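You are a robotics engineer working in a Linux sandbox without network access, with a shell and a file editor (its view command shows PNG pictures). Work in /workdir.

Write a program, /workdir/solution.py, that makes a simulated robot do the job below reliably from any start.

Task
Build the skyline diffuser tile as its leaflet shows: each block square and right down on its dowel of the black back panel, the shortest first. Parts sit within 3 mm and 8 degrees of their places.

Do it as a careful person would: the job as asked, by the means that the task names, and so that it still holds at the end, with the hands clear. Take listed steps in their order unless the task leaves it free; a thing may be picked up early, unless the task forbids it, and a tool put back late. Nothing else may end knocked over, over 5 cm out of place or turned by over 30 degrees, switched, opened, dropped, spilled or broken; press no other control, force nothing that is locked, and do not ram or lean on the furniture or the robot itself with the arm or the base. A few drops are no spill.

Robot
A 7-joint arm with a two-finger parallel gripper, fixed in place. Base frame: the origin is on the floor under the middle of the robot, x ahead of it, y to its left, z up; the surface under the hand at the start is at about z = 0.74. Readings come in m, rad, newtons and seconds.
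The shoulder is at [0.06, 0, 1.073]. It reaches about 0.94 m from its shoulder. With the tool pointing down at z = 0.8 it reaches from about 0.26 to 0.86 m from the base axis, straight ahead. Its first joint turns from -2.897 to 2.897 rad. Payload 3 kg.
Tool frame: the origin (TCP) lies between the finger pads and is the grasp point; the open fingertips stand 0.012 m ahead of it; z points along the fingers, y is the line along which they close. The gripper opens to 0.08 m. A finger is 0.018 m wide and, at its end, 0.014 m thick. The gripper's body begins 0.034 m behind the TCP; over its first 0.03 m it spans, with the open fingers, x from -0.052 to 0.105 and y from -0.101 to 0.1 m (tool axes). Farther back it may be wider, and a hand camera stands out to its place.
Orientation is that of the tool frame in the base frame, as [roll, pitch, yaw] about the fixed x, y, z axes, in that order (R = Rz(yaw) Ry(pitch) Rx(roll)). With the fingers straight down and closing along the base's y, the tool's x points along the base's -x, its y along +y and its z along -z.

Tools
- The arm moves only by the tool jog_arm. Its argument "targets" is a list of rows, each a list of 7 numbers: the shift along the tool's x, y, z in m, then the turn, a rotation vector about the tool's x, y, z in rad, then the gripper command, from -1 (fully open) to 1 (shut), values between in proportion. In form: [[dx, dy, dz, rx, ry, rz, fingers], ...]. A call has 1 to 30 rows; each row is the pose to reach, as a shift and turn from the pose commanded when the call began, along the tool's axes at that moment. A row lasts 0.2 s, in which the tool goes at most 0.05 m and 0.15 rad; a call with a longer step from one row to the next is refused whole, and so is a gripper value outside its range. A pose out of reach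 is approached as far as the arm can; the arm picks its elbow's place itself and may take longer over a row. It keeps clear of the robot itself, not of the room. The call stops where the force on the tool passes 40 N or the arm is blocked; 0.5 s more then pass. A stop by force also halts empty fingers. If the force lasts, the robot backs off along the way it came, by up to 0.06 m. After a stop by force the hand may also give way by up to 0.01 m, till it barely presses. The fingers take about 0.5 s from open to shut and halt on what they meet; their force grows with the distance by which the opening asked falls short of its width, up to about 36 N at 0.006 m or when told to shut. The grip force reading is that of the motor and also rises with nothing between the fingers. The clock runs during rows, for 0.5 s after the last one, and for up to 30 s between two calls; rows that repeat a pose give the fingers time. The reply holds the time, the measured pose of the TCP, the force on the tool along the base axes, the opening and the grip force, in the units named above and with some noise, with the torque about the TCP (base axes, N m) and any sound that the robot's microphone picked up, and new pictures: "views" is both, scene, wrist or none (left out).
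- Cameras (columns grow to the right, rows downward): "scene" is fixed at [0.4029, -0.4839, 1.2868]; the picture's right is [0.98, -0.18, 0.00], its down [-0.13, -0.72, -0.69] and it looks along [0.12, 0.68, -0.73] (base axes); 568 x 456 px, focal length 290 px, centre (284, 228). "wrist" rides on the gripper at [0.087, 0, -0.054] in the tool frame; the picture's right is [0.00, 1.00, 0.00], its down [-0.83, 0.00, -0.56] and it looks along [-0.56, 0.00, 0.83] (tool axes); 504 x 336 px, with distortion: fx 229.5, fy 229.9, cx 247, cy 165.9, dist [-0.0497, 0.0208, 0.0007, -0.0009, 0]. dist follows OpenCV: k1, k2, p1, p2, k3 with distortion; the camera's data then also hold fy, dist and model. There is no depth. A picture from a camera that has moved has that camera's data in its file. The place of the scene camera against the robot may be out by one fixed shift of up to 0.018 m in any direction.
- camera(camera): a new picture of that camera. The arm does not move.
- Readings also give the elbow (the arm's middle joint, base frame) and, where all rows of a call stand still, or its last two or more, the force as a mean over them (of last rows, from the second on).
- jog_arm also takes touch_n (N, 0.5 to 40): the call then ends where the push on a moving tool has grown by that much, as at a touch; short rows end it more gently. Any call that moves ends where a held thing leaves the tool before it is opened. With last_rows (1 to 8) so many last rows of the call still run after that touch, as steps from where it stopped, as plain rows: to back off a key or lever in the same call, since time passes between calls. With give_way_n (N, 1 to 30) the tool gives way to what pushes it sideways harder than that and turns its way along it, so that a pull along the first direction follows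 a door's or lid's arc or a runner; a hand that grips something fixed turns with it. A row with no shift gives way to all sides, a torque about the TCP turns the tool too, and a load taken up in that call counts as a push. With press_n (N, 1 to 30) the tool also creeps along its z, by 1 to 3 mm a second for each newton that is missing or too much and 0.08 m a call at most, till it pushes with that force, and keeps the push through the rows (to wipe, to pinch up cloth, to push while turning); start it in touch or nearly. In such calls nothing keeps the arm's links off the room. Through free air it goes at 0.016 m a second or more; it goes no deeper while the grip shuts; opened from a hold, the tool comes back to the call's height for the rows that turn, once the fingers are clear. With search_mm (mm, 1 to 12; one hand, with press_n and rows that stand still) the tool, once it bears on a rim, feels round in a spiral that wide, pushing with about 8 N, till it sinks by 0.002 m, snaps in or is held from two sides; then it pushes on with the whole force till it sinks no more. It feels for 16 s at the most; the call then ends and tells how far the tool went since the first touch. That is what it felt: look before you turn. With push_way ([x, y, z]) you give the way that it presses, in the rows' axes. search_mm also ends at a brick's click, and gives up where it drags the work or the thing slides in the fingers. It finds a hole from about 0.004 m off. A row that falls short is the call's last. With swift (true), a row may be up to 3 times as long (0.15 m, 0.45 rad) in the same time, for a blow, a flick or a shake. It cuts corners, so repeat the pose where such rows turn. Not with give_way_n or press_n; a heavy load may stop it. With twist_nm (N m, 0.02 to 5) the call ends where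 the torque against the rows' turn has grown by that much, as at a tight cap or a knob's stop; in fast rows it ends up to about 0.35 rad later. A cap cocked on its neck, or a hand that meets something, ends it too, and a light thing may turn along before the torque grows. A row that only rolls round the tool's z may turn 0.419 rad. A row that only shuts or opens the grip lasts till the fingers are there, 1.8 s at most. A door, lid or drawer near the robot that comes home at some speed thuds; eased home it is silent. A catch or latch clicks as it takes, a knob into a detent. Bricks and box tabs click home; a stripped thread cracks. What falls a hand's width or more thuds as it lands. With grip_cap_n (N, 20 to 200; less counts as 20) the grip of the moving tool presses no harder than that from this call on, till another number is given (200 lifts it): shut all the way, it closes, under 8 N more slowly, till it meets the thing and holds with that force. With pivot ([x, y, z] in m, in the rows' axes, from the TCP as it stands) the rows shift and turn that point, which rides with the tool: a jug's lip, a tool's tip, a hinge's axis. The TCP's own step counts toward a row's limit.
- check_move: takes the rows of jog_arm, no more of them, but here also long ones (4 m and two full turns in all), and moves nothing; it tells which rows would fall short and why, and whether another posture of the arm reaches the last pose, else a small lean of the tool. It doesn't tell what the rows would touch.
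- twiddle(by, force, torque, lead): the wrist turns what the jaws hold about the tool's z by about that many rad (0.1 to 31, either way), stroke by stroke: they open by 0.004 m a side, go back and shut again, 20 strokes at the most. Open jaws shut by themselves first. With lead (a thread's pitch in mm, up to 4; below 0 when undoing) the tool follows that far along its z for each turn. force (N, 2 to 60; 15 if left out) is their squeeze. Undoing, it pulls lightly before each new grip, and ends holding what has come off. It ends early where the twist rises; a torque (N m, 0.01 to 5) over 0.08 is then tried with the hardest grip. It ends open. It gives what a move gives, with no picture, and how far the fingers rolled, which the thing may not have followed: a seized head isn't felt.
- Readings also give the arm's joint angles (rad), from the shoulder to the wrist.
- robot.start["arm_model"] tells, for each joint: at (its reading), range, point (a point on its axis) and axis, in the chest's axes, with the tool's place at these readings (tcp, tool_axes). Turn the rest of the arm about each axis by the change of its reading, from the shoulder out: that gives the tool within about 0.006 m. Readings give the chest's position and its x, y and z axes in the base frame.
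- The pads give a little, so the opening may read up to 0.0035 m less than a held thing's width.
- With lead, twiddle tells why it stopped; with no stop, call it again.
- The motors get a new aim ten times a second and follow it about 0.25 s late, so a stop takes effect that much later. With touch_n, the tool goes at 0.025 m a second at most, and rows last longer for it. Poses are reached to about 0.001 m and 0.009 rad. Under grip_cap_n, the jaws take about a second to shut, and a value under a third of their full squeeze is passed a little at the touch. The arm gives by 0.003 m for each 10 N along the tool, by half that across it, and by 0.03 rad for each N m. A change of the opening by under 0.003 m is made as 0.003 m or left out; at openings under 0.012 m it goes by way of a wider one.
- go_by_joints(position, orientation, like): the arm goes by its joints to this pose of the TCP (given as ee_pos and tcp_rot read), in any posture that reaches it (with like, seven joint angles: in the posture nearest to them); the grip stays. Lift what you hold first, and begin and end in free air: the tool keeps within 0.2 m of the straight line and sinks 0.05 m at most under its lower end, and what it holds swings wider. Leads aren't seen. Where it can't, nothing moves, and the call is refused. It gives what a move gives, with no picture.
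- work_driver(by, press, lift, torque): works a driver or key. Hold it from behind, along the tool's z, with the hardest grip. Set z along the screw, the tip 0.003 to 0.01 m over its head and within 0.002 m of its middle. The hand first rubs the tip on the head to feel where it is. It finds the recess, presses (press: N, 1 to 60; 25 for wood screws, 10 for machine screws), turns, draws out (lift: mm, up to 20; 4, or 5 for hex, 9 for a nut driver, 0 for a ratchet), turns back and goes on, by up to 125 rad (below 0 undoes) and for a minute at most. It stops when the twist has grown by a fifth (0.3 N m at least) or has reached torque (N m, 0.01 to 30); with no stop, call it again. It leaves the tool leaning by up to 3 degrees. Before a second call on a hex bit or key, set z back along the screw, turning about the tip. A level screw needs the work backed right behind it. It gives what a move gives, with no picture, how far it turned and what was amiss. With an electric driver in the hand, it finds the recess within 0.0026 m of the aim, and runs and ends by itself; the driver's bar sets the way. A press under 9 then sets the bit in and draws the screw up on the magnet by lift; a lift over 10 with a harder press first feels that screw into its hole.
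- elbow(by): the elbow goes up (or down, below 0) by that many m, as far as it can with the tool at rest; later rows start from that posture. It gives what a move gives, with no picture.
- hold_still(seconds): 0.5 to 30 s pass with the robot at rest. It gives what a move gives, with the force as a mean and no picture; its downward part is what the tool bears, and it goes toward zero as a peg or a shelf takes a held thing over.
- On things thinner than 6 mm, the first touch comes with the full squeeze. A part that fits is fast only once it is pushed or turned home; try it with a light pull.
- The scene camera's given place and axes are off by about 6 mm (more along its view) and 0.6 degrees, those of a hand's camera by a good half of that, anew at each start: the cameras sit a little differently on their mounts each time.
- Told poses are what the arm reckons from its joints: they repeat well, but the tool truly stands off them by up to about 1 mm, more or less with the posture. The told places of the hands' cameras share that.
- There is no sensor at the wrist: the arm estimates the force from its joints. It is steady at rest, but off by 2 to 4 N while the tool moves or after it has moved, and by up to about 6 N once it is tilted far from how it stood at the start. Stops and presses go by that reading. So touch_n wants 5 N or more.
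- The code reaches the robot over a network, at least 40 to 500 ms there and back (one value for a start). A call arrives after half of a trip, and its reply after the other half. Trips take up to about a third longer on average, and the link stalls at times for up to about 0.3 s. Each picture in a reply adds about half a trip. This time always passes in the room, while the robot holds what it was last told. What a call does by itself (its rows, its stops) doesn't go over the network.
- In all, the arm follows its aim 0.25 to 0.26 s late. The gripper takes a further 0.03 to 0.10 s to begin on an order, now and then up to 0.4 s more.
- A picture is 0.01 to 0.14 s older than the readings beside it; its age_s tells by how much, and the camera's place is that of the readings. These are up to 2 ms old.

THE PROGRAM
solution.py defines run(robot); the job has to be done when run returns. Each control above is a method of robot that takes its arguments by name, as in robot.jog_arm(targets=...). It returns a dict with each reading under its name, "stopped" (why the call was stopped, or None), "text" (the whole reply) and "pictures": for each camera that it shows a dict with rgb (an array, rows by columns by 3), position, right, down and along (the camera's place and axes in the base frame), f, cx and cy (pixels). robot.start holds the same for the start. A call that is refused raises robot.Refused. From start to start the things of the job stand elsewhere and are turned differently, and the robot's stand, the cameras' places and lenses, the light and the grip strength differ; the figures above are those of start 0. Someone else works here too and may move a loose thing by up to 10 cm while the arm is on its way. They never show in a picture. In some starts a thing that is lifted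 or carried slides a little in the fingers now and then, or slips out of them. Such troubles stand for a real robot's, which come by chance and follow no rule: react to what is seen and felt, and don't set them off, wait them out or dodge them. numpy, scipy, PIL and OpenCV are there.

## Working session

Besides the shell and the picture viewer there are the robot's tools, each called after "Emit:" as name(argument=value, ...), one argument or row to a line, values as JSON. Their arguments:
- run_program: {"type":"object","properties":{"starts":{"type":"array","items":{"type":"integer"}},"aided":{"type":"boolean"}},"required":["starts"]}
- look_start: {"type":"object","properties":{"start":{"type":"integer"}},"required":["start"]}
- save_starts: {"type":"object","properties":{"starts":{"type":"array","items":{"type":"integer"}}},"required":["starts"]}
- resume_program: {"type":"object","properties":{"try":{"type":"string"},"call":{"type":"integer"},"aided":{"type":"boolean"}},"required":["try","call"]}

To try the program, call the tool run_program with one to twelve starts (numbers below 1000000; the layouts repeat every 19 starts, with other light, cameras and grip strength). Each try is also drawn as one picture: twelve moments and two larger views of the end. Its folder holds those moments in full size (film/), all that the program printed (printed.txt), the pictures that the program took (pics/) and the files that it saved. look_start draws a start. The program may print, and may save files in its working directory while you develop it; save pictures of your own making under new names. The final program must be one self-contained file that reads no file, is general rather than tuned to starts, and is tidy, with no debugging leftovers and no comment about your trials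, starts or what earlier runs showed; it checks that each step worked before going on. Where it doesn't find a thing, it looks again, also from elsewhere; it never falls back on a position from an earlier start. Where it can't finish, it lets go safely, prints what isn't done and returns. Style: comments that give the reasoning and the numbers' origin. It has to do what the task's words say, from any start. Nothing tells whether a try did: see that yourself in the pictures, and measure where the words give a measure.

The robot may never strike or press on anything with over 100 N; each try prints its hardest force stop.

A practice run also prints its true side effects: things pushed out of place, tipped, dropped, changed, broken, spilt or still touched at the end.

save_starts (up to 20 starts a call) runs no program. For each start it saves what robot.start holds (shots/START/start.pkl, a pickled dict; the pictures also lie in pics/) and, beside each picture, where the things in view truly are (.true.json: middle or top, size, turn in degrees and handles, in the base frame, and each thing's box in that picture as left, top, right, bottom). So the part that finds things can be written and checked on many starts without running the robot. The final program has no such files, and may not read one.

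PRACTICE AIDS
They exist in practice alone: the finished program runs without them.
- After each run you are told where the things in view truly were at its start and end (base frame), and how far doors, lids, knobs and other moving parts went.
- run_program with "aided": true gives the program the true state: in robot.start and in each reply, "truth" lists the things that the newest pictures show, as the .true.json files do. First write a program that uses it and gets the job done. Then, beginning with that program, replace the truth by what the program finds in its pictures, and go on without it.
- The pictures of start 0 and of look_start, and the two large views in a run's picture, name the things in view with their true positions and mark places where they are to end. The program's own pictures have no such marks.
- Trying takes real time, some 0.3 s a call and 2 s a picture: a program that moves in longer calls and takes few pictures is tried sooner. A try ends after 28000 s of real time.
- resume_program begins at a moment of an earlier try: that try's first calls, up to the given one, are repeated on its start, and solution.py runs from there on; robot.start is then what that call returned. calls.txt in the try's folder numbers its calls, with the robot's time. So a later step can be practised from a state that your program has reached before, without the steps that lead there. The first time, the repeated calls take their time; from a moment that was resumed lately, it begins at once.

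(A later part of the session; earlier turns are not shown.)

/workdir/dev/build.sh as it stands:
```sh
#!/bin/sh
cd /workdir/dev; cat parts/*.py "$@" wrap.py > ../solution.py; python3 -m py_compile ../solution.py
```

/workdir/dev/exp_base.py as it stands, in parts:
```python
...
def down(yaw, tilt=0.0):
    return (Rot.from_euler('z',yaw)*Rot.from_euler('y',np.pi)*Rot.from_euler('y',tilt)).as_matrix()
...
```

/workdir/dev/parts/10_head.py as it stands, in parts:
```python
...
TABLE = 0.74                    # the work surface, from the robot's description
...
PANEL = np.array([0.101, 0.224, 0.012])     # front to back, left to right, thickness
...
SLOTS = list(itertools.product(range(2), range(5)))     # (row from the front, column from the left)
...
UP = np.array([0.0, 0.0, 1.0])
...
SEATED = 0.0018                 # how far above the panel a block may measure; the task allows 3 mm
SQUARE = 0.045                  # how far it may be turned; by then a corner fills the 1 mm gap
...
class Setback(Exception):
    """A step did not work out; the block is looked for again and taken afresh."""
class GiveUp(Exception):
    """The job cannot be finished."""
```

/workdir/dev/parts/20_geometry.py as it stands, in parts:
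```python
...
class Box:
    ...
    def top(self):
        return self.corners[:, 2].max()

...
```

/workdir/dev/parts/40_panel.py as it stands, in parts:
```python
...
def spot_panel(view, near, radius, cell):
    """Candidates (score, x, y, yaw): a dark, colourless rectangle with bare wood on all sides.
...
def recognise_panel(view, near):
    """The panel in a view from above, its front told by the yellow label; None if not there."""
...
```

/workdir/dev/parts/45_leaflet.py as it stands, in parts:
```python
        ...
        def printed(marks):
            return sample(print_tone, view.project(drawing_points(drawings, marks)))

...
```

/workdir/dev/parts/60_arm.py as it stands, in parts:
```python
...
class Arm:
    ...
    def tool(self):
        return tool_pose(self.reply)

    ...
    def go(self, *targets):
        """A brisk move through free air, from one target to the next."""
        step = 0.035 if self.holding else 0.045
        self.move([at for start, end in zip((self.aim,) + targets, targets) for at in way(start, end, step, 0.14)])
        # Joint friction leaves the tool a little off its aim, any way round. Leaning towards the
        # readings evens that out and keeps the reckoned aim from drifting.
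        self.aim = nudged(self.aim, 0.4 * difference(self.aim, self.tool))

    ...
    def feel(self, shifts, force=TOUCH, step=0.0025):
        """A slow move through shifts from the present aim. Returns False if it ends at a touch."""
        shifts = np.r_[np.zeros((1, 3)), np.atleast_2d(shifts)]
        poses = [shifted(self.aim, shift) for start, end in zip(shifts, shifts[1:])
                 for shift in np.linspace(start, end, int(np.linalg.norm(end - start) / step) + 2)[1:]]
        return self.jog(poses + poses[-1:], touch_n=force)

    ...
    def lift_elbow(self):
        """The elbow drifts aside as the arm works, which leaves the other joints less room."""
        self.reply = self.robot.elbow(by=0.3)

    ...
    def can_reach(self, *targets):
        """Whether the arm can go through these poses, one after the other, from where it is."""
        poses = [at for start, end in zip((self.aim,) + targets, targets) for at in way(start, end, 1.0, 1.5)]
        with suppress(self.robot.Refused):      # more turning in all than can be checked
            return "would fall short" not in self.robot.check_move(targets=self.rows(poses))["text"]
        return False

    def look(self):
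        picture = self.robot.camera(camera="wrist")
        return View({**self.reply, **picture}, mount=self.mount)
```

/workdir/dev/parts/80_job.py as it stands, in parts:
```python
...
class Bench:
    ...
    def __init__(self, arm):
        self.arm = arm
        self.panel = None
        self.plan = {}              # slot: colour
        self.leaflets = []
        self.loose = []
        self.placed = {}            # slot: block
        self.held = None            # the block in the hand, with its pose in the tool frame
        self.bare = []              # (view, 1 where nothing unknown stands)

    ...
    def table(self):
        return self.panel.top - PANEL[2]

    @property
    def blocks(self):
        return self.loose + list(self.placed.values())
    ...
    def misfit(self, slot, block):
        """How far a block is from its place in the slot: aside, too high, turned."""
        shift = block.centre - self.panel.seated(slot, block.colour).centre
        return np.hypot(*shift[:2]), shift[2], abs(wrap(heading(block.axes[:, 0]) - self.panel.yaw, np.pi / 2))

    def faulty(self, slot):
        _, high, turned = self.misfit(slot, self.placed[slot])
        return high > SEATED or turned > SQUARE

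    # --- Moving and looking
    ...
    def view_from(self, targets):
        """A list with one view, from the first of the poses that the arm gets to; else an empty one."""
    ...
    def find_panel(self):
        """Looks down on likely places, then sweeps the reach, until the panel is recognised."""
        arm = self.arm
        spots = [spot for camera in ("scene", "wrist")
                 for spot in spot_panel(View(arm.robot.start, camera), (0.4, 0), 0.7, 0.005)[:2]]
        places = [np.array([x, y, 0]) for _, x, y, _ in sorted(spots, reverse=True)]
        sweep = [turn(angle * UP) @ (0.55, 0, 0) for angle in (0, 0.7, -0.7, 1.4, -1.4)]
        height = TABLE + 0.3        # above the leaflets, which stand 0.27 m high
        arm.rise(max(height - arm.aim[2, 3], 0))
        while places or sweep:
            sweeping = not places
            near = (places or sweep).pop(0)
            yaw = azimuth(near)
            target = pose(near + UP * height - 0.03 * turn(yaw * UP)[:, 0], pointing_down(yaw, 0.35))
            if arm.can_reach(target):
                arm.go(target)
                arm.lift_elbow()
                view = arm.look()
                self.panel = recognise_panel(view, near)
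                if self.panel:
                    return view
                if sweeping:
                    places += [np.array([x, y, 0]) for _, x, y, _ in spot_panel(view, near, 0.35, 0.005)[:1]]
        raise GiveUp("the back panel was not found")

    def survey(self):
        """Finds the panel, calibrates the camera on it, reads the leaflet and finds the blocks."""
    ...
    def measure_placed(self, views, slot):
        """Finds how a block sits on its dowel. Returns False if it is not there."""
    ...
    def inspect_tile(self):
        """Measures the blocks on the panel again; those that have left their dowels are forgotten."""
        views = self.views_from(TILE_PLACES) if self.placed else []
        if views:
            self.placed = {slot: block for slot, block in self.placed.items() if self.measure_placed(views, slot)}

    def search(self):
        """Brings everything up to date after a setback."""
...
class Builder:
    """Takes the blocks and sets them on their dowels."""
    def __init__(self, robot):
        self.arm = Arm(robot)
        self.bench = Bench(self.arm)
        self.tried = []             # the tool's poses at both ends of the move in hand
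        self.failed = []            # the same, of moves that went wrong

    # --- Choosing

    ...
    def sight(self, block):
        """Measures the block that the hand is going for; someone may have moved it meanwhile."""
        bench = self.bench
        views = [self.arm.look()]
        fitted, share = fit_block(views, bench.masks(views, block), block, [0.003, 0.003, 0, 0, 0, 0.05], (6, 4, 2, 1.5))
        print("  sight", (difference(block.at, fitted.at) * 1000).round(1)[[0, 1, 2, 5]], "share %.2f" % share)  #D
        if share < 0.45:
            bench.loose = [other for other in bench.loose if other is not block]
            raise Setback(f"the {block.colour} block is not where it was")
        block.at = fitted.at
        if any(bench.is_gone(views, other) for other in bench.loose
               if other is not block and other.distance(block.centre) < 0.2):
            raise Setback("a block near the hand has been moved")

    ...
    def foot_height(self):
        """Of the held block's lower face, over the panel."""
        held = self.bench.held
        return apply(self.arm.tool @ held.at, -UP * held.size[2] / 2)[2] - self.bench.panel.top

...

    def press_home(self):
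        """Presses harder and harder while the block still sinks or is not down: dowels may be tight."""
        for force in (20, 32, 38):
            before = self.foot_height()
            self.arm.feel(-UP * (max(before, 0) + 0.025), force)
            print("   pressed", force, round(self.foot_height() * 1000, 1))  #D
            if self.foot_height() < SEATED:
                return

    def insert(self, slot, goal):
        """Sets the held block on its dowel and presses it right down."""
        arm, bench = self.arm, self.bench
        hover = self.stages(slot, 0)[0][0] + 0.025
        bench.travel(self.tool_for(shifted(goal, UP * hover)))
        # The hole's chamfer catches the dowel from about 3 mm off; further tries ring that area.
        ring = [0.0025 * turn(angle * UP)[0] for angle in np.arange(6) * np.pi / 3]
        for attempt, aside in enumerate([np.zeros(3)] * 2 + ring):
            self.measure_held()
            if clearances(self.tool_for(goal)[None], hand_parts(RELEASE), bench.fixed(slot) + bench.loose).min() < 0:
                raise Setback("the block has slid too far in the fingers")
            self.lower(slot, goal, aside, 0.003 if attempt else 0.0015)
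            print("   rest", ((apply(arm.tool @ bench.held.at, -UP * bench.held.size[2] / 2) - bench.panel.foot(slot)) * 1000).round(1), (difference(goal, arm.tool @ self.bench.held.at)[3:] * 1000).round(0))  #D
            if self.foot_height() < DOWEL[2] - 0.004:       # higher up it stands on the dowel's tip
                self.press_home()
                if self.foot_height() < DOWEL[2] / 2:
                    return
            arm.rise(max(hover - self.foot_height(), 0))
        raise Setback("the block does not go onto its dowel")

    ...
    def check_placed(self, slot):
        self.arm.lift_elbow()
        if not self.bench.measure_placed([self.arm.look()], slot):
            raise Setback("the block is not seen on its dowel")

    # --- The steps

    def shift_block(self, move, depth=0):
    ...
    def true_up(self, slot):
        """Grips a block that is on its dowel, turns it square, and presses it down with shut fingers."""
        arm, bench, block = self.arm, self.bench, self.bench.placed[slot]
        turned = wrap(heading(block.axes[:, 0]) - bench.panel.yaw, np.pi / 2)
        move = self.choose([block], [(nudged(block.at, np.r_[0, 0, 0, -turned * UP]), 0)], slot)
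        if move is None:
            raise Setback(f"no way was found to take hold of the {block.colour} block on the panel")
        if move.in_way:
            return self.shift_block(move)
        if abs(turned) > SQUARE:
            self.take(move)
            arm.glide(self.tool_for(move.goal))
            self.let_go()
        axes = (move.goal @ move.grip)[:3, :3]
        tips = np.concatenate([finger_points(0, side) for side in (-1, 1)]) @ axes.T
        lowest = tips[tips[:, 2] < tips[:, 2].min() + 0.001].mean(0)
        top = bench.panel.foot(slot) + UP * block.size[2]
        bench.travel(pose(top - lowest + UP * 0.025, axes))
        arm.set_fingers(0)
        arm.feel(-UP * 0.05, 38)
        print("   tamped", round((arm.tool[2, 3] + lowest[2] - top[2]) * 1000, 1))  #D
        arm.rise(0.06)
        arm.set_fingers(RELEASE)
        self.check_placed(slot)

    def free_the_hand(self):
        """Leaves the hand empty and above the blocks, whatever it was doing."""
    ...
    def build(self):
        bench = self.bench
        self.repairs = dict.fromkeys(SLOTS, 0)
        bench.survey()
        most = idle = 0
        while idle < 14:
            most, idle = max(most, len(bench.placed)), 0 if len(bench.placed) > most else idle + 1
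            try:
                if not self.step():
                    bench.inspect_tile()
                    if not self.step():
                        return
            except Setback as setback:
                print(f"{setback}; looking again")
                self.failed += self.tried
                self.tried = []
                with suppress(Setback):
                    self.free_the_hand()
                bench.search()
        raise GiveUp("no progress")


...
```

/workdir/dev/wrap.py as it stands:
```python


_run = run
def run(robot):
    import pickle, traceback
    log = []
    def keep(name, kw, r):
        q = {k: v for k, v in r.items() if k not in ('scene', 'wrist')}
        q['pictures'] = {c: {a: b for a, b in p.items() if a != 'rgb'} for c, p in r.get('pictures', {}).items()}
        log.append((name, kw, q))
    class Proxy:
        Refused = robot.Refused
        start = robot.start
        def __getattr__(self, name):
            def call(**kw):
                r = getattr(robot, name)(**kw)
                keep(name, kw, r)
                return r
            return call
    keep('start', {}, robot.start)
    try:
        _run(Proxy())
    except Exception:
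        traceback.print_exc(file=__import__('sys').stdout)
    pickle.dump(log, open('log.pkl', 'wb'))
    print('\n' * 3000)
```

Emit:
run_program(
  starts=[21,26],
)

```text
start 21: the program ran to its end; ended at 554 s after 326 calls; force stops 0; side effects: none; picture: runs/011_start21/film.png
truly, at the start (base frame, m): white diffuser block middle [0.298, 0.552, 0.754], turned -120.0 degrees; white diffuser block middle [0.391, 0.29, 0.754], turned -2.0 degrees; orange diffuser block middle [0.671, 0.141, 0.762], turned -19.0 degrees; orange diffuser block middle [0.287, 0.289, 0.762], turned 130.0 degrees; teal diffuser block middle [0.401, 0.605, 0.769], turned -90.0 degrees; teal diffuser block middle [0.423, 0.201, 0.769], turned -49.0 degrees; grey diffuser block middle [0.67, 0.354, 0.777], turned -17.0 degrees; grey diffuser block middle [0.205, 0.3, 0.777], turned -65.0 degrees; brown diffuser block middle [0.601, 0.414, 0.784], turned 150.0 degrees; brown diffuser block middle [0.312, 0.383, 0.784], turned 32.0 degrees
truly, at the end (base frame, m): white diffuser block middle [0.442, 0.421, 0.766], turned 135.0 degrees; white diffuser block middle [0.355, 0.45, 0.766], turned 135.0 degrees; orange diffuser block middle [0.384, 0.421, 0.774], turned 45.0 degrees; orange diffuser block middle [0.472, 0.392, 0.774], turned -134.0 degrees; teal diffuser block middle [0.383, 0.479, 0.781], turned -135.0 degrees; teal diffuser block middle [0.443, 0.363, 0.781], turned -45.0 degrees; grey diffuser block middle [0.414, 0.392, 0.789], turned 45.0 degrees; grey diffuser block middle [0.501, 0.363, 0.789], turned 45.0 degrees; brown diffuser block middle [0.471, 0.334, 0.796], turned 135.0 degrees; brown diffuser block middle [0.412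, 0.45, 0.796], turned 45.0 degrees; diffuser leaflet middle [0.703, 0.584, 0.873], turned -44.0 degrees

start 26: the program ran to its end; ended at 546 s after 354 calls; force stops 3, the hardest at 42 N; side effects: none; picture: runs/011_start26/film.png
truly, at the start (base frame, m): white diffuser block middle [0.361, 0.801, 0.754], turned -63.0 degrees; white diffuser block middle [0.378, 0.438, 0.754], turned 113.0 degrees; orange diffuser block middle [0.521, 0.343, 0.762], turned -7.0 degrees; orange diffuser block middle [0.293, 0.469, 0.762], turned -31.0 degrees; teal diffuser block middle [0.357, 0.692, 0.769], turned 129.0 degrees; teal diffuser block middle [0.374, 0.329, 0.769], turned 44.0 degrees; grey diffuser block middle [0.65, 0.297, 0.777], turned 18.0 degrees; grey diffuser block middle [0.16, 0.483, 0.777], turned -152.0 degrees; brown diffuser block middle [0.566, 0.493, 0.784], turned -33.0 degrees; brown diffuser block middle [0.256, 0.579, 0.784], turned 46.0 degrees; red scrap tray middle [0.626, 0.124, 0.752], turned -45.0 degrees
truly, at the end (base frame, m): white diffuser block middle [0.442, 0.563, 0.766], turned -44.0 degrees; white diffuser block middle [0.354, 0.591, 0.766], turned 135.0 degrees; orange diffuser block middle [0.471, 0.534, 0.774], turned -45.0 degrees; orange diffuser block middle [0.384, 0.562, 0.774], turned -45.0 degrees; teal diffuser block middle [0.384, 0.62, 0.781], turned 135.0 degrees; teal diffuser block middle [0.442, 0.504, 0.781], turned 45.0 degrees; grey diffuser block middle [0.414, 0.533, 0.789], turned 136.0 degrees; grey diffuser block middle [0.501, 0.504, 0.789], turned -45.0 degrees; brown diffuser block middle [0.412, 0.591, 0.796], turned -45.0 degrees; brown diffuser block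 middle [0.471, 0.475, 0.796], turned 45.0 degrees; diffuser leaflet middle [0.625, 0.646, 0.873], turned -42.0 degrees
```

```bash
cd /workdir; for s in 21 26; do echo == $s; grep -v '^$' runs/011_start$s/printed.txt | grep -v '^  standing' | cut -c1-140 | head -130; done
```

```text
== 21
panel [0.4278 0.4065 0.7533] 0.7871 0.98
plan white orange grey teal brown teal brown white orange grey leaflets 2 blocks 10
move white cost 6.3 lean 0 0 twist -7 169 [-0.01   0.     0.015] 0.068 []
  sight [-1.  -0.3 -0.  10. ] share 0.71
  sight [ -0.6  -0.3  -0.  -10.6] share 0.65
  sight [-0.3 -0.1 -0.   6.5] share 0.40
the white block is not where it was; looking again
  rejected white [0.014 0.621 0.754] 0.22
  examine white [0.298 0.551 0.756] 4
    rated [0.05, 0.69, 0.01, 0.09, 0.02]
    holes None 0.01294184271672962
    found white [0.2981 0.5512 0.755 ] [-0.  0.  1.] 0.69
move white cost 8.4 lean 0 0 twist 48 169 [-0.    -0.01   0.015] 0.068 []
  sight [-0.1  0.1 -0.   9.3] share 0.94
  sight [ 0.   0.8  0.  -3.5] share 0.95
  sight [-0.2  0.7  0.   6.6] share 0.86
  width 0.0391 43.2
  held [-0.1  0.4 -0.3 -2.3  5.4  1.9] share 0.97
   rest [-0.6 -0.9 -0.1] [-2.  1.  2.]
   pressed 20 -0.2
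  seated (0, 0) [ 0.  -0.7 -0.2  1.9] shown 1.00 share 0.98
move white cost 5.1 lean 10 10 twist 83 -3 [0.    0.01  0.015] 0.068 []
  sight [ -0.1   0.2  -0.  -12.6] share 0.81
  sight [ 0.1 -0.1 -0.  -5.6] share 0.81
  sight [-0.3  0.3 -0.   4.8] share 0.67
  width 0.0391 42.8
  held [ -1.3  -0.9   0.8  -3.7 -15.5   0.3] share 1.00
   rest [-0.   0.4  1.1] [ 0.  0. -7.]
   pressed 20 0.8
  seated (1, 2) [-0.1  0.5 -0.7 -9.3] shown 1.00 share 1.00
move orange cost 3.2 lean 10 10 twist -32 -7 [0.    0.    0.022] 0.068 []
  sight [-0.2 -0.6 -0.  -5.3] share 1.00
  sight [ 0.2  0.  -0.   0.8] share 0.97
  sight [0.1 0.  0.  2.4] share 0.89
  width 0.0392 42.6
  held [  1.   -0.9  -0.4  -3.1 -16.9   1. ] share 1.00
   rest [ 0.2  0.5 -0.4] [-0.  5. -6.]
   pressed 20 -0.8
  seated (0, 1) [ -0.2   0.5  -0.1 -14.3] shown 0.51 share 0.98
move orange cost 4.5 lean 10 10 twist -13 92 [-0.01   0.     0.018] 0.068 []
  sight [-0.4 -0.3 -0.  -7. ] share 0.95
  sight [ 0.1  0.  -0.  -6. ] share 0.86
  sight [ 0.3  0.3 -0.  19.9] share 0.81
  width 0.0392 43.4
  held [  0.7  -0.6   1.3   4.  -17.7  -3.3] share 1.00
   rest [0.7 0.8 1. ] [ 1. -1.  2.]
   pressed 20 0.8
  seated (1, 3) [ 0.2  0.7 -0.7  9.7] shown 1.00 share 0.97
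move teal cost 0.6 lean 10 10 twist 12 2 [0.    0.    0.019] 0.068 []
  sight [-0.   1.1  0.   1.9] share 1.00
  sight [-0.1 -0.1  0.  -1.2] share 1.00
  sight [0.3 0.3 0.  9.6] share 0.67
  width 0.0400 43.0
  held [ 1.1 -0.9 -1.1 -2.6 -2.7 -0.3] share 0.95
   rest [ 0.6  0.1 -1.3] [ 3. -0.  0.]
   pressed 20 -1.4
  seated (0, 3) [ 0.8  0.3 -0.6 -1.7] shown 1.00 share 0.97
move teal cost 0.8 lean 10 10 twist 30 -11 [0.    0.    0.019] 0.068 []
  sight [ 0.1 -0.2 -0.  -7.6] share 1.00
  sight [ 0.2  0.1 -0.  18.9] share 0.71
  sight [-0.3  0.9 -0.  -8. ] share 0.68
  width 0.0400 43.3
  held [-0.6 -0.8  1.1 -0.4 -5.  -0.5] share 0.98
   rest [ 0.8 -0.2  1.3] [-4. -1.  6.]
   pressed 20 1.2
  seated (1, 0) [ 0.6 -0.4 -0.6  7.4] shown 0.46 share 0.95
move grey cost 1.1 lean 0 0 twist 43 87 [0.    0.    0.026] 0.068 []
  sight [-0.7  0.3  0.   1. ] share 0.94
  sight [-0.   0.2  0.   4.3] share 0.98
  sight [1.1 2.  0.  1.9] share 0.57
  width 0.0400 43.3
  held [ 2.5 -0.1 -1.2 -1.1 14.1  1.3] share 1.00
   rest [-0.2  0.4 -0.6] [ 0. -0. -4.]
   pressed 20 -0.7
  seated (0, 2) [0.6 0.3 0.3 3.9] shown 0.41 share 1.00
move grey cost 1.1 lean 10 10 twist -40 96 [0.    0.    0.026] 0.068 []
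  sight [ 0.5 -0.5 -0.  20.4] share 0.98
  sight [ -0.8   0.1  -0.  -26.2] share 0.79
  sight [ 1.   0.3 -0.  32.8] share 0.78
  width 0.0401 42.9
  held [ 0.6 -0.1  0.8 -1.5 -4.6  0.4] share 0.98
   rest [0.2 0.7 0.9] [ 0. -5. -5.]
   pressed 20 0.8
  seated (1, 4) [  0.4   0.7   0.1 -14.2] shown 0.85 share 0.95
move brown cost 0.6 lean 0 0 twist 23 6 [0.    0.    0.034] 0.068 []
  sight [-0.2  0.2 -0.  -6.2] share 0.97
  sight [ 0.1 -0.1 -0.   3.2] share 0.98
  sight [ 0.5  0.4  0.  -5. ] share 1.00
  width 0.0400 42.5
  held [-0.1 -1.  -0.4 -3.2 11.7 -1. ] share 1.00
   rest [ 0.1  0.3 -0.2] [-6.  4.  1.]
   pressed 20 -0.2
  seated (0, 4) [ 0.3  0.5 -0.4  3.8] shown 0.56 share 0.98
move brown cost 0.6 lean 0 0 twist -25 -7 [0.    0.    0.034] 0.068 []
  sight [ 0.1 -0.4 -0.  11.7] share 0.94
  sight [  0.1   0.2  -0.  -14.5] share 0.70
  sight [ 0.5 -0.1 -0.  -3.5] share 0.65
  width 0.0400 43.1
  held [-0.3 -0.5  0.9 -5.2 14.7  0.6] share 0.90
   rest [0.5 0.6 1.4] [-3. -3.  5.]
   pressed 20 1.0
  seated (1, 1) [-0.1  0.4 -0.3  2.1] shown 0.15 share 1.00
  seated (0, 0) [-0.1 -0.1  0.9 12.9] shown 0.47 share 0.97
  seated (1, 2) [ 0.   0.   0.7 -8.9] shown 0.00 share 0.15
  seated (0, 1) [ -0.7   0.2   0.4 -21.8] shown 0.30 share 0.98
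  seated (1, 3) [ 0.1 -0.   1.1 -3.9] shown 0.02 share 0.55
  seated (0, 3) [-0.6  0.5  1.1  6.9] shown 0.68 share 0.87
  seated (1, 0) [-0.6 -0.4  1.1 -0.1] shown 0.16 share 1.00
  seated (0, 2) [ 1.  -0.3  0.7 -6.4] shown 0.35 share 0.70
  seated (1, 4) [ 0.3 -0.3  1.   9.6] shown 0.07 share 1.00
  seated (0, 4) [-0.1  0.1  0.1 12.4] shown 0.82 share 0.91
  seated (1, 1) [-0.2  0.2 -0.3  2.1] shown 0.15 share 1.00
== 26
panel [0.4283 0.5494 0.7546] 0.7874 0.94
  rejected white [0.008 0.95  0.754] 0.21
plan white orange grey teal brown teal brown white orange grey leaflets 2 blocks 10
move white cost 4.1 lean 0 0 twist -31 -18 [0.    0.    0.015] 0.068 []
  sight [ 0.7 -0.4  0.   4.3] share 0.92
  sight [ 0.2  0.1  0.  -9.3] share 0.92
  sight [-0.2  0.5  0.  30. ] share 0.59
  width 0.0393 28.7
  held [ 0.3 -0.6 -2.7  0.1 30.9 -0.7] share 0.97
   rest [ 0.4  0.3 -0.3] [ 3.  3. -4.]
   pressed 20 -0.5
  seated (0, 0) [-0.1  0.9  1.9 -2.6] shown 1.00 share 1.00
move white cost 4.5 lean 0 0 twist -19 -18 [0.    0.    0.015] 0.068 []
   tamped 0.5
  seated (0, 0) [0.2 0.7 2.  0.2] shown 1.00 share 1.00
move white cost 4.5 lean 0 0 twist -18 -18 [0.    0.    0.015] 0.068 []
   tamped 0.4
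  seated (0, 0) [0.4 1.2 1.5 6.7] shown 1.00 share 1.00
move white cost 24.8 lean 30 30 twist -43 -11 [-0.01   0.     0.015] 0.068 ['teal']
move teal cost 2.6 lean 0 0 twist -28 19 [0.    0.    0.019] 0.068 []
  sight [ 1.1 -0.3 -0.  16.5] share 1.00
  sight [ 0.2  0.3 -0.  -4. ] share 1.00
  sight [ 0.8  0.6 -0.   2.5] share 0.87
  width 0.0399 29.2
  held [-0.  -0.2 -0.   0.4 15.1 -0.1] share 0.97
move white cost 8.8 lean 30 30 twist -43 -11 [-0.01   0.     0.015] 0.068 []
  sight [-0.2 -0.7 -0.   3.2] share 0.87
  sight [ 2.2  1.2 -0.   8.6] share 0.68
  sight [ 1.4  1.3  0.  -3.4] share 0.84
  width 0.0394 28.7
  held [ 2.   0.2 -1.3 -0.5  4.2  1.2] share 0.97
   rest [0.1 0.6 2. ] [-2.  0.  1.]
   pressed 20 1.8
   pressed 32 1.6
  seated (1, 2) [-0.1  0.1  1.7 -1.4] shown 1.00 share 0.78
move orange cost 1.3 lean 0 0 twist 85 75 [0.    0.    0.011] 0.068 []
  sight [-1.7  0.7 -0.   8. ] share 0.89
  sight [-0.  -0.3 -0.  -0.6] share 0.90
  sight [-1.   0.7  0.  -0.2] share 0.86
  width 0.0399 28.9
  held [ 1.4 -1.2 -1.4  1.2  9.3 -1. ] share 1.00
   rest [-0.3  0.6  0.6] [-3. -0.  1.]
   pressed 20 0.3
  seated (0, 1) [-0.4  0.6  0.6  1.9] shown 1.00 share 0.65
move orange cost 1.5 lean 0 0 twist -44 -97 [0.    0.    0.011] 0.068 []
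  sight [ 0.3 -0.5  0.  17.8] share 0.86
  sight [  0.6  -0.4   0.  -15.6] share 0.70
  sight [ 1.1 -0.6  0.   4.5] share 0.56
  width 0.0401 29.4
  held [ 2.5  0.6 -2.7  2.4 10.6 -1.4] share 1.00
   rest [ 0.4 -0.9  1.7] [3. 2. 1.]
   pressed 20 1.3
  seated (1, 3) [-0.6  1.   2.9  5. ] shown 0.41 share 0.90
move orange cost 1.5 lean 0 0 twist -97 -97 [0.    0.    0.011] 0.068 []
   tamped 0.5
  seated (1, 3) [-0.3  0.4  1.5 -4. ] shown 0.41 share 1.00
move teal cost 0.8 lean 0 0 twist -2 -8 [0.    0.    0.019] 0.068 []
  sight [ 0.5  0.8 -0.   0. ] share 1.00
  sight [ 0.4  0.6  0.  -0.9] share 1.00
  sight [ 0.4 -0.1  0.  -7.8] share 0.59
  width 0.0399 29.0
  held [ 1.  -0.2 -1.7  1.8 14.7 -0.7] share 0.90
   rest [ 0.5  0.2 -0.5] [4. 1. 0.]
   pressed 20 -0.7
  seated (0, 3) [ 0.3  0.1  0.4 -7.5] shown 1.00 share 0.97
move teal cost 0.5 lean 0 0 twist 19 -17 [0.    0.    0.019] 0.068 []
  sight [ 0.4  0.  -0.  -1. ] share 0.97
  sight [0.  0.4 0.  2.1] share 0.95
  sight [  0.6   0.    0.  -13.4] share 0.60
  width 0.0399 28.9
  held [ 0.3  0.2 -1.4 -1.  10.9  0.8] share 0.97
   rest [0.7 0.6 0.3] [ 4. -2.  0.]
   pressed 20 -0.1
  seated (1, 0) [ 0.6 -0.   0.7 -4.5] shown 0.46 share 0.95
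move grey cost 0.8 lean 0 0 twist -8 79 [0.    0.    0.026] 0.068 []
  sight [-0.2  0.6  0.   3.3] share 0.89
  sight [0.5 0.2 0.  8.6] share 0.78
  sight [-0.2  0.4  0.  21. ] share 0.46
  width 0.0399 29.6
  held [ 2.  -1.2 -2.4 -0.5 -2.9  0. ] share 0.97
   rest [0.  0.5 1.5] [-1. -6.  8.]
   pressed 20 1.3
  seated (0, 2) [ 0.5  0.2  1.2 13.6] shown 0.29 share 1.00
move grey cost 0.9 lean 0 0 twist -51 86 [0.    0.    0.026] 0.068 []
  sight [ 1.1  0.5 -0.  12.9] share 0.87
  sight [-0.   0.1 -0.  -3.6] share 0.97
  sight [ 0.5  0.1 -0.  -4.9] share 0.86
  width 0.0399 29.4
  held [ 1.4 -0.8 -0.4  1.4 10.4 -1.2] share 1.00
   rest [ 0.5 -0.   1.1] [-4. -6. -6.]
   pressed 20 0.9
  seated (1, 4) [-0.1  0.5  0.8 -6.8] shown 0.73 share 0.93
move brown cost 0.7 lean 0 0 twist -26 -4 [0.    0.    0.034] 0.068 []
  sight [ 1.6 -0.3 -0.  -3.5] share 1.00
  sight [ 0.3  0.1 -0.   5.1] share 0.92
  sight [ 0.   0.9  0.  13.3] share 0.67
  width 0.0399 29.5
  held [ 1.2  0.  -1.2 -1.3  7.3  0.3] share 0.88
   rest [0.3 0.7 0.4] [-1. -1.  1.]
   pressed 20 0.3
  seated (0, 4) [0.3 0.5 0.8 4.7] shown 0.56 share 0.96
move brown cost 2.1 lean 0 0 twist 13 -14 [0.01  0.    0.034] 0.068 []
  sight [-0.3  0.3 -0.  -9.1] share 0.95
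  sight [0.1 0.5 0.  3.6] share 0.97
  sight [-0.3  0.3  0.   8.9] share 0.68
  width 0.0399 28.8
  held [ 0.5 -0.1 -1.3 -3.6 14.8 -0.2] share 1.00
   rest [ 0.4  0.4 -0. ] [ 1.  1. -2.]
   pressed 20 -0.4
  seated (1, 1) [0.  0.9 0.3 0.4] shown 0.15 share 0.96
  seated (0, 0) [-0.5 -0.1  2.5 -2.9] shown 0.45 share 0.95
  seated (1, 2) [0.  0.  2.2 0.2] shown 0.00 share 0.25
  seated (0, 1) [ 0.4 -0.3  0.9 -5.8] shown 0.66 share 0.89
  seated (1, 3) [-0.   0.3  2.4 -7.5] shown 0.02 share 0.50
  seated (0, 3) [-0.7 -0.   1.7 26. ] shown 0.66 share 0.87
  seated (1, 0) [ 0.2 -0.6  1.6  3.2] shown 0.16 share 1.00
  seated (0, 2) [  0.4  -0.6   2.6 -14.4] shown 0.32 share 0.76
  seated (1, 4) [  0.2   0.    2.3 -13.9] shown 0.07 share 1.00
  seated (0, 4) [ 0.2  0.5  1.1 12.2] shown 0.82 share 0.88
  seated (1, 1) [ -0.1   0.8  -0.  -13.2] shown 0.29 share 1.00
move grey cost 1.6 lean 0 0 twist 78 79 [0.    0.    0.026] 0.068 []
   tamped 0.4
  seated (0, 2) [0.1 0.3 1.1 5.3] shown 0.25 share 0.97
  seated (0, 0) [-0.6  0.1  2.3 -0.3] shown 0.53 share 0.95
  seated (1, 2) [0.  0.  2.1 7.8] shown 0.00 share 0.25
  seated (0, 1) [ -0.7   0.9   0.7 -27.7] shown 0.64 share 0.88
  seated (1, 3) [-0.2  0.4  2.1 -1.9] shown 0.03 share 0.50
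  seated (0, 3) [ 0.8 -0.1  0.1 12.3] shown 0.31 share 0.97
  seated (1, 0) [-0.1 -0.3  1.4 -5.4] shown 0.18 share 0.98
  seated (0, 2) [0.8 0.4 1.6 5.4] shown 0.74 share 0.72
```

```bash
cd /workdir/dev; python3 - <<'EOF'
import re
p='parts/80_job.py'; s=open(p).read()
def rep(a,b):
    global s
    assert s.count(a)==1,(s.count(a),a)
    s=s.replace(a,b)
rep('''        self.placed = {}            # slot: block
''','''        self.placed = {}            # slot: block
        self.down = set()           # slots whose blocks were seen from close by, or felt, to be right down
''')
rep('''        return self.panel.top - PANEL[2]

    @property
    def blocks''','''        return self.panel.top - PANEL[2] if self.panel else TABLE

    @property
    def blocks''')
rep('''        _, high, turned = self.misfit(slot, self.placed[slot])
        return high > SEATED or turned > SQUARE
''','''        return slot not in self.down or self.misfit(slot, self.placed[slot])[2] > SQUARE
''')
rep('''            self.placed = {slot: block for slot, block in self.placed.items() if self.measure_placed(views, slot)}
''','''            self.placed = {slot: block for slot, block in self.placed.items() if self.measure_placed(views, slot)}
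            self.down &= set(self.placed)
''')
rep('''        if share < 0.45:
            bench.loose = [other''','''        if share < 0.35:        # the bare table offers an edge by chance at a fifth of the points
            bench.loose = [other''')
rep('''        self.failed = []            # the same, of moves that went wrong
''','''        self.failed = []            # the same, of moves that went wrong
        self.repairs = dict.fromkeys(SLOTS, 0)
''')
rep('''    def press_home(self):
        """Presses harder and harder while the block still sinks or is not down: dowels may be tight."""
        for force in (20, 32, 38):
            before = self.foot_height()
            self.arm.feel(-UP * (max(before, 0) + 0.025), force)
            print("   pressed", force, round(self.foot_height() * 1000, 1))  #D
            if self.foot_height() < SEATED:
                return
''','''    def press_home(self, height):
        """Presses harder and harder until height() says that the block is down: dowels may be tight."""
        for force in (20, 30, 38):      # the robot stops by itself at 40
            self.arm.feel(-UP * (max(height(), 0) + 0.025), force)
            print("   pressed", force, round(height() * 1000, 1))  #D
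            if height() < SEATED:
                return True
        return False
''')
rep('''                self.press_home()
''','''                self.press_home(self.foot_height)
''')
rep('''            raise Setback("the block is not seen on its dowel")
''','''            raise Setback("the block is not seen on its dowel")
        if self.bench.misfit(slot, self.bench.placed[slot])[1] < SEATED:
            self.bench.down.add(slot)
''')
rep('''        arm.feel(-UP * 0.05, 38)
        print("   tamped", round((arm.tool[2, 3] + lowest[2] - top[2]) * 1000, 1))  #D
''','''        if self.press_home(lambda: arm.tool[2, 3] + lowest[2] - top[2]):
            bench.down.add(slot)
''')
rep('''        self.repairs = dict.fromkeys(SLOTS, 0)
        bench.survey()''','''        bench.survey()''')
i=s.index('        raise GiveUp("no progress")')
s=s[:i]+'''        raise GiveUp("many tries in a row have brought no progress")

    def report(self):
        bench = self.bench
        if not bench.plan:
            print("Not done: no block has been placed.")
        for (row, column), colour in bench.plan.items():
            place = f"place {column + 1} from the left in the {('front', 'back')[row]} row"
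            if (row, column) not in bench.placed:
                print(f"Not done: the {colour} block is missing from {place}.")
            elif bench.faulty((row, column)):
                print(f"Not done: the {colour} block in {place} may not be square and right down.")
        print(f"{len(bench.placed)} of {len(SLOTS)} blocks are on their dowels.")


def run(robot):
    builder = Builder(robot)
    try:
        builder.build()
    except (GiveUp, Setback, robot.Refused) as reason:
        print(f"Stopping: {reason}.")
        with suppress(Setback, robot.Refused):
            builder.free_the_hand()
    builder.report()
'''
rep('''            except Setback as setback:
                print(f"{setback}; looking again")''','''            except Setback as setback:
                print(f"Looking again: {setback}.")''')
rep('''            if arm.can_reach(target):
                arm.go(target)
                arm.lift_elbow()
                view = arm.look()
                self.panel = recognise_panel(view, near)
                if self.panel:
                    return view
                if sweeping:
                    places += [np.array([x, y, 0]) for _, x, y, _ in spot_panel(view, near, 0.35, 0.005)[:1]]
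''','''            for view in self.view_from([target]):
                self.panel = recognise_panel(view, near)
                if self.panel:
                    arm.lift_elbow()
                    return view
                if sweeping:
                    places += [np.array([x, y, 0]) for _, x, y, _ in spot_panel(view, near, 0.35, 0.005)[:1]]
''')
open(p,'w').write(s)
EOF
cat > drop.py <<'EOF'


_plain = run
def run(robot):
    """Dev only: opens the fingers in mid-carry now and then, to exercise the recovery."""
    rng = np.random.default_rng(int(abs(robot.start["ee_pos"][0] * 1e5 + robot.start["ee_pos"][1] * 1e7)) + SEED)
    state = dict(width=0.08, armed=False, count=0)
    class Dropper:
        Refused = robot.Refused
        start = robot.start
        def __getattr__(self, name):
            def call(**kw):
                if name == "jog_arm":
                    rows = np.array(kw["targets"])
                    held = 0.03 < state["width"] < 0.043 and rows[0, 6] == 1
                    if state["armed"] and held and len(rows) >= 14 and "touch_n" not in kw and state["count"] < MOST:
                        k = int(rng.integers(2, len(rows) - 7))
                        rows[k:k + 2, 6] = -0.4
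                        kw["targets"] = rows.tolist()
                        state["armed"] = False; state["count"] += 1
                        print("DROP at row", k, "of", len(rows))
                r = getattr(robot, name)(**kw)
                if "width" in r:
                    if state["width"] > 0.045 and 0.03 < r["width"] < 0.043:
                        state["armed"] = rng.random() < CHANCE
                    state["width"] = r["width"]
                return r
            return call
    _plain(Dropper())
EOF
printf '\nSEED, CHANCE, MOST = 0, 0.45, 6\n' > cfg.py
./build.sh cfg.py drop.py; cat > brief.sh <<'EOF'
#!/bin/sh
grep -v '^$' $1/printed.txt | grep -v -E '^  (standing|width|sight|held|seated)|^   rest|^   pressed 20|^panel|^plan' | cut -c1-130 | sed 's/ cost / /; s/ lean / L/; s/ twist / T/' | uniq -c | sed 's/^ *1 //'
EOF
```

```text
(no output)
```

Emit:
run_program(
  starts=[19,20,22],
  aided=true,
)

```text
start 19: the program ran to its end; ended at 493 s after 358 calls; force stops 0; side effects: none; picture: runs/012_start19/film.png
truly, at the start (base frame, m): white diffuser block middle [0.758, 0.208, 0.754], turned 62.0 degrees; white diffuser block middle [0.557, -0.037, 0.754], turned -110.0 degrees; orange diffuser block middle [0.746, -0.25, 0.762], turned -167.0 degrees; orange diffuser block middle [0.556, 0.072, 0.762], turned -110.0 degrees; teal diffuser block middle [0.778, 0.105, 0.769], turned 23.0 degrees; teal diffuser block middle [0.584, -0.163, 0.769], turned -101.0 degrees; grey diffuser block middle [0.677, -0.327, 0.777], turned -84.0 degrees; grey diffuser block middle [0.498, 0.185, 0.777], turned 53.0 degrees; brown diffuser block middle [0.824, -0.144, 0.784], turned 94.0 degrees; brown diffuser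 block middle [0.619, 0.168, 0.784], turned -155.0 degrees; red scrap tray middle [0.53, -0.455, 0.752], turned -90.0 degrees
truly, at the end (base frame, m): white diffuser block middle [0.711, -0.014, 0.766], turned 0.0 degrees; white diffuser block middle [0.67, 0.068, 0.766], turned 180.0 degrees; orange diffuser block middle [0.79, -0.408, 0.76], turned -164.0 degrees; orange diffuser block middle [0.556, 0.072, 0.762], turned -110.0 degrees; teal diffuser block middle [0.778, 0.105, 0.769], turned 23.0 degrees; teal diffuser block middle [0.584, -0.163, 0.769], turned -101.0 degrees; grey diffuser block middle [0.677, -0.327, 0.777], turned -84.0 degrees; grey diffuser block middle [0.498, 0.185, 0.777], turned 53.0 degrees; brown diffuser block middle [0.824, -0.144, 0.784], turned 94.0 degrees; brown diffuser block middle [0.619, 0.168, 0.784], turned -155.0 degrees

start 20: the program ran to its end; ended at 1450 s after 925 calls; force stops 0; side effects: none; picture: runs/012_start20/film.png
truly, at the start (base frame, m): white diffuser block middle [0.618, 0.236, 0.754], turned 72.0 degrees; white diffuser block middle [0.38, -0.104, 0.754], turned -16.0 degrees; orange diffuser block middle [0.54, -0.351, 0.762], turned 112.0 degrees; orange diffuser block middle [0.418, 0.071, 0.762], turned -112.0 degrees; teal diffuser block middle [0.693, 0.172, 0.769], turned -64.0 degrees; teal diffuser block middle [0.459, -0.228, 0.769], turned -39.0 degrees; grey diffuser block middle [0.635, -0.278, 0.777], turned 134.0 degrees; grey diffuser block middle [0.503, 0.168, 0.777], turned -61.0 degrees; brown diffuser block middle [0.701, -0.14, 0.784], turned -39.0 degrees; brown diffuser block middle [0.404, 0.174, 0.784], turned -114.0 degrees
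truly, at the end (base frame, m): white diffuser block middle [0.561, -0.016, 0.766], turned 0.0 degrees; white diffuser block middle [0.519, 0.067, 0.766], turned 90.0 degrees; orange diffuser block middle [0.519, 0.026, 0.774], turned 0.0 degrees; orange diffuser block middle [0.561, -0.057, 0.774], turned -90.0 degrees; teal diffuser block middle [0.56, 0.067, 0.781], turned -90.0 degrees; teal diffuser block middle [0.519, -0.056, 0.781], turned 0.0 degrees; grey diffuser block middle [0.519, -0.015, 0.789], turned 90.0 degrees; grey diffuser block middle [0.56, -0.097, 0.789], turned -90.0 degrees; brown diffuser block middle [0.56, 0.025, 0.796], turned 0.0 degrees; brown diffuser block middle [0.519, -0.097, 0.796], turned 180.0 degrees; diffuser leaflet middle [0.854, -0.015, 0.873], turned -90.0 degrees

start 22: the program ran to its end; ended at 451 s after 297 calls; force stops 0; side effects: none; picture: runs/012_start22/film.png
truly, at the start (base frame, m): white diffuser block middle [0.566, 0.321, 0.754], turned 24.0 degrees; white diffuser block middle [0.438, 0.16, 0.754], turned 101.0 degrees; orange diffuser block middle [0.483, -0.061, 0.762], turned 172.0 degrees; orange diffuser block middle [0.375, 0.137, 0.762], turned -85.0 degrees; teal diffuser block middle [0.65, 0.366, 0.769], turned -65.0 degrees; teal diffuser block middle [0.461, 0.022, 0.769], turned -108.0 degrees; grey diffuser block middle [0.65, -0.072, 0.777], turned -95.0 degrees; grey diffuser block middle [0.354, 0.218, 0.777], turned -36.0 degrees; brown diffuser block middle [0.556, -0.061, 0.784], turned 97.0 degrees; brown diffuser block middle [0.382, 0.338, 0.784], turned 148.0 degrees
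truly, at the end (base frame, m):
```

```bash
cd /workdir; for s in 19 20 22; do echo == $s; dev/brief.sh runs/012_start$s | head -90; done
```

```text
== 19
move white 3.3 L0 0 T74 84 [0.    0.    0.015] 0.068 []
DROP at row 7 of 17
Looking again: the block slipped out of the fingers.
  examine white [ 0.584 -0.014  0.754] 4
    rated [0.03, 0.63, 0.06, 0.01]
    holes None 0.014461834339361473
    found white [ 0.5837 -0.0142  0.7551] [-0.  0.  1.] 0.63
move white 4.9 L10 10 T-13 -95 [-0.    -0.01   0.015] 0.068 []
move white 3.5 L0 0 T-44 -89 [0.    0.    0.015] 0.068 []
move orange 1.2 L0 0 T33 88 [0.    0.    0.011] 0.068 []
DROP at row 7 of 20
Looking again: the block slipped out of the fingers.
  examine orange [ 0.789 -0.409  0.762] 4
    rated [0.6, 0.37, 0.1, 0.02]
    tumbled 0.59
    holes None 0.05449707952860612
    found orange [ 0.7891 -0.4085  0.7608] [-0.28  0.96  0.  ] 0.6
     14 Looking again: no way was found to take the fallen orange block.
Stopping: many tries in a row have brought no progress.
Not done: the orange block is missing from place 2 from the left in the front row.
Not done: the grey block is missing from place 3 from the left in the front row.
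Not done: the teal block is missing from place 4 from the left in the front row.
Not done: the brown block is missing from place 5 from the left in the front row.
Not done: the teal block is missing from place 1 from the left in the back row.
Not done: the brown block is missing from place 2 from the left in the back row.
Not done: the orange block is missing from place 4 from the left in the back row.
Not done: the grey block is missing from place 5 from the left in the back row.
2 of 10 blocks are on their dowels.
== 20
move white 3.4 L0 0 T2 82 [0.    0.    0.015] 0.068 []
  slid? [  0.9   0.    2.4  -0.3 -55.3   0.3] share 0.87
Looking again: the block slipped out of the fingers.
  examine white [0.525 0.073 0.755] 4
    rated [0.17, 0.08, 0.65, 0.03]
    holes None 0.019088390383478347
    found white [0.521  0.0675 0.767 ] [-0. -0.  1.] 0.65
move white 4.6 L10 10 T-108 -98 [0.    0.    0.015] 0.068 []
move white 3.5 L0 0 T-42 -88 [0.    0.    0.015] 0.068 []
move orange 1.2 L0 0 T57 87 [0.    0.    0.011] 0.068 []
DROP at row 5 of 14
Looking again: the block slipped out of the fingers.
  examine orange [0.461 0.035 0.762] 4
    rated [0.75, 0.46, 0.04, 0.01]
    holes 0.05605845898389816 0.6687830686569214
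    found orange [0.4605 0.0362 0.7608] [ 0.3  -0.95 -0.  ] 0.75
move orange 7.1 L0 0 T-75 6 [-0.01   0.     0.018] 0.052 []
move orange 9.7 L30 60 T186 6 [-0.01   0.     0.011] 0.068 []
Looking again: the block slipped out of the fingers.
  examine orange [ 0.457 -0.302  0.762] 4
    rated [0.35, 0.4, 0.77, 0.77, 0.04, 0.06, 0.02, 0.01]
  examine orange [ 0.377 -0.465  0.76 ] 4
move orange 1.4 L0 0 T58 -93 [0.    0.    0.011] 0.068 []
DROP at row 7 of 20
Looking again: the block slipped out of the fingers.
  examine orange [ 0.54  -0.338  0.761] 4
    rated [0.31, 0.36, 0.75, 0.75, 0.03, 0.07, 0.01, 0.02]
    holes None 0.8312908542442715
    found orange [ 0.4564 -0.3019  0.7628] [ 0. -0. -1.] 0.75
  examine orange [ 0.457 -0.302  0.762] 4
    rated [0.33, 0.39, 0.77, 0.72, 0.03, 0.07, 0.02, 0.02]
  examine orange [ 0.377 -0.465  0.76 ] 4
    rated [0.01]
    tumbled 0.03
move orange 8.4 L60 30 T-63 -4 [-0.01   0.    -0.011] 0.068 []
move orange 9.9 L30 60 T176 -93 [-0.01   0.     0.011] 0.068 []
DROP at row 2 of 20
Looking again: the block slipped out of the fingers.
  examine orange [ 0.548 -0.333  0.761] 4
    rated [0.62, 0.33, 0.25, 0.66, 0.1, 0.07, 0.03, 0.01]
    holes None 0.03550804443320071
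    found orange [ 0.547  -0.3324  0.7628] [-0. -0.  1.] 0.66
  examine orange [ 0.505 -0.39   0.762] 4
    rated [0.68, 0.24, 0.45, 0.59, 0.03, 0.1, 0.03, 0.02]
    holes 0.057935990393161774 0.4624582529067993
    found orange [ 0.5045 -0.3904  0.7609] [ 0.69 -0.72 -0.  ] 0.68
move orange 28.0 L30 60 T175 -38 [-0.01   0.     0.011] 0.068 ['orange']
move orange 4.1 L20 20 T62 -22 [0.    0.    0.011] 0.068 []
move orange 12.0 L30 60 T175 -38 [-0.01   0.     0.011] 0.068 []
DROP at row 12 of 20
Looking again: the block slipped out of the fingers.
  examine orange [ 0.478 -0.459  0.762] 4
    rated [0.67, 0.31, 0.03, 0.01, 0.01]
    holes 1.0012121200561523 0.05412541329860688
    found orange [ 0.4769 -0.4606  0.7614] [-0.35  0.94 -0.  ] 0.67
move orange 8.4 L30 60 T-22 -89 [-0.01   0.     0.011] 0.068 []
move orange 2.3 L20 20 T0 87 [0.    0.    0.011] 0.068 []
Looking again: the orange block is not where it was.
  examine orange [ 0.513 -0.457  0.761] 4
    rated [0.33, 0.74, 0.09, 0.01, 0.02]
    holes None 0.0410753949074382
    found orange [ 0.5109 -0.4555  0.7626] [0. 0. 1.] 0.74
move orange 2.4 L20 20 T-0 87 [0.    0.    0.011] 0.068 []
DROP at row 6 of 20
Looking again: the block slipped out of the fingers.
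  examine orange [ 0.511 -0.454  0.761] 4
    rated [0.32, 0.76, 0.13, 0.01, 0.02]
    holes None 0.029732321358532356
    found orange [ 0.5101 -0.4541  0.763 ] [ 0. -0.  1.] 0.76
move orange 2.4 L20 20 T-22 -93 [0.    0.    0.011] 0.068 []
DROP at row 10 of 19
Looking again: the block slipped out of the fingers.
  rejected orange [ 0.463 -0.024  0.763] 0.27
  examine orange [ 0.467 -0.024  0.76 ] 4
    rated [0.06, 0.05, 0.05, 0.02, 0.01]
    tumbled 0.79
    holes None 0.02539563282933225
    found orange [ 0.4693 -0.0205  0.7681] [0.8  0.35 0.49] 0.79
move orange 5.9 L31 30 T26 -40 [0.    0.01  0.011] 0.068 []
move orange 3.1 L0 0 T-39 -3 [0.    0.    0.022] 0.068 []
move orange 1.3 L0 0 T90 -84 [0.    0.    0.011] 0.068 []
Looking again: the block slipped out of the fingers.
  examine orange [ 0.547 -0.444  0.762] 4
    rated [0.33, 0.71, 0.15, 0.02, 0.01]
    holes None 0.027632993934756905
    found orange [ 0.5451 -0.443   0.7627] [-0. -0.  1.] 0.71
move orange 1.1 L0 0 T7 96 [0.    0.    0.011] 0.068 []
move teal 0.4 L0 0 T-9 7 [0.    0.    0.019] 0.068 []
move teal 0.7 L10 10 T10 -8 [0.    0.    0.019] 0.068 []
move grey 0.9 L0 0 T-20 -88 [0.    0.    0.026] 0.068 []
== 22
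move white 2.9 L0 0 T-9 65 [0.    0.    0.015] 0.068 []
move white 4.7 L10 10 T-12 74 [0.01  0.    0.015] 0.068 []
DROP at row 10 of 20
Looking again: the block slipped out of the fingers.
  rejected white [ 0.981 -0.099  0.754] 0.2
  examine white [0.421 0.043 0.754] 4
    rated [0.07, 0.02, 0.56, 0.13, 0.02, 0.02]
    tumbled 0.15
    holes None 0.776818840499504
    found white [0.4208 0.0432 0.7552] [ 0. -0. -1.] 0.56
     14 Looking again: no way was found to take the fallen white block.
Stopping: many tries in a row have brought no progress.
Not done: the orange block is missing from place 2 from the left in the front row.
Not done: the grey block is missing from place 3 from the left in the front row.
Not done: the teal block is missing from place 4 from the left in the front row.
Not done: the brown block is missing from place 5 from the left in the front row.
Not done: the teal block is missing from place 1 from the left in the back row.
Not done: the brown block is missing from place 2 from the left in the back row.
Not done: the white block is missing from place 3 from the left in the back row.
Not done: the orange block is missing from place 4 from the left in the back row.
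Not done: the grey block is missing from place 5 from the left in the back row.
1 of 10 blocks are on their dowels.
```

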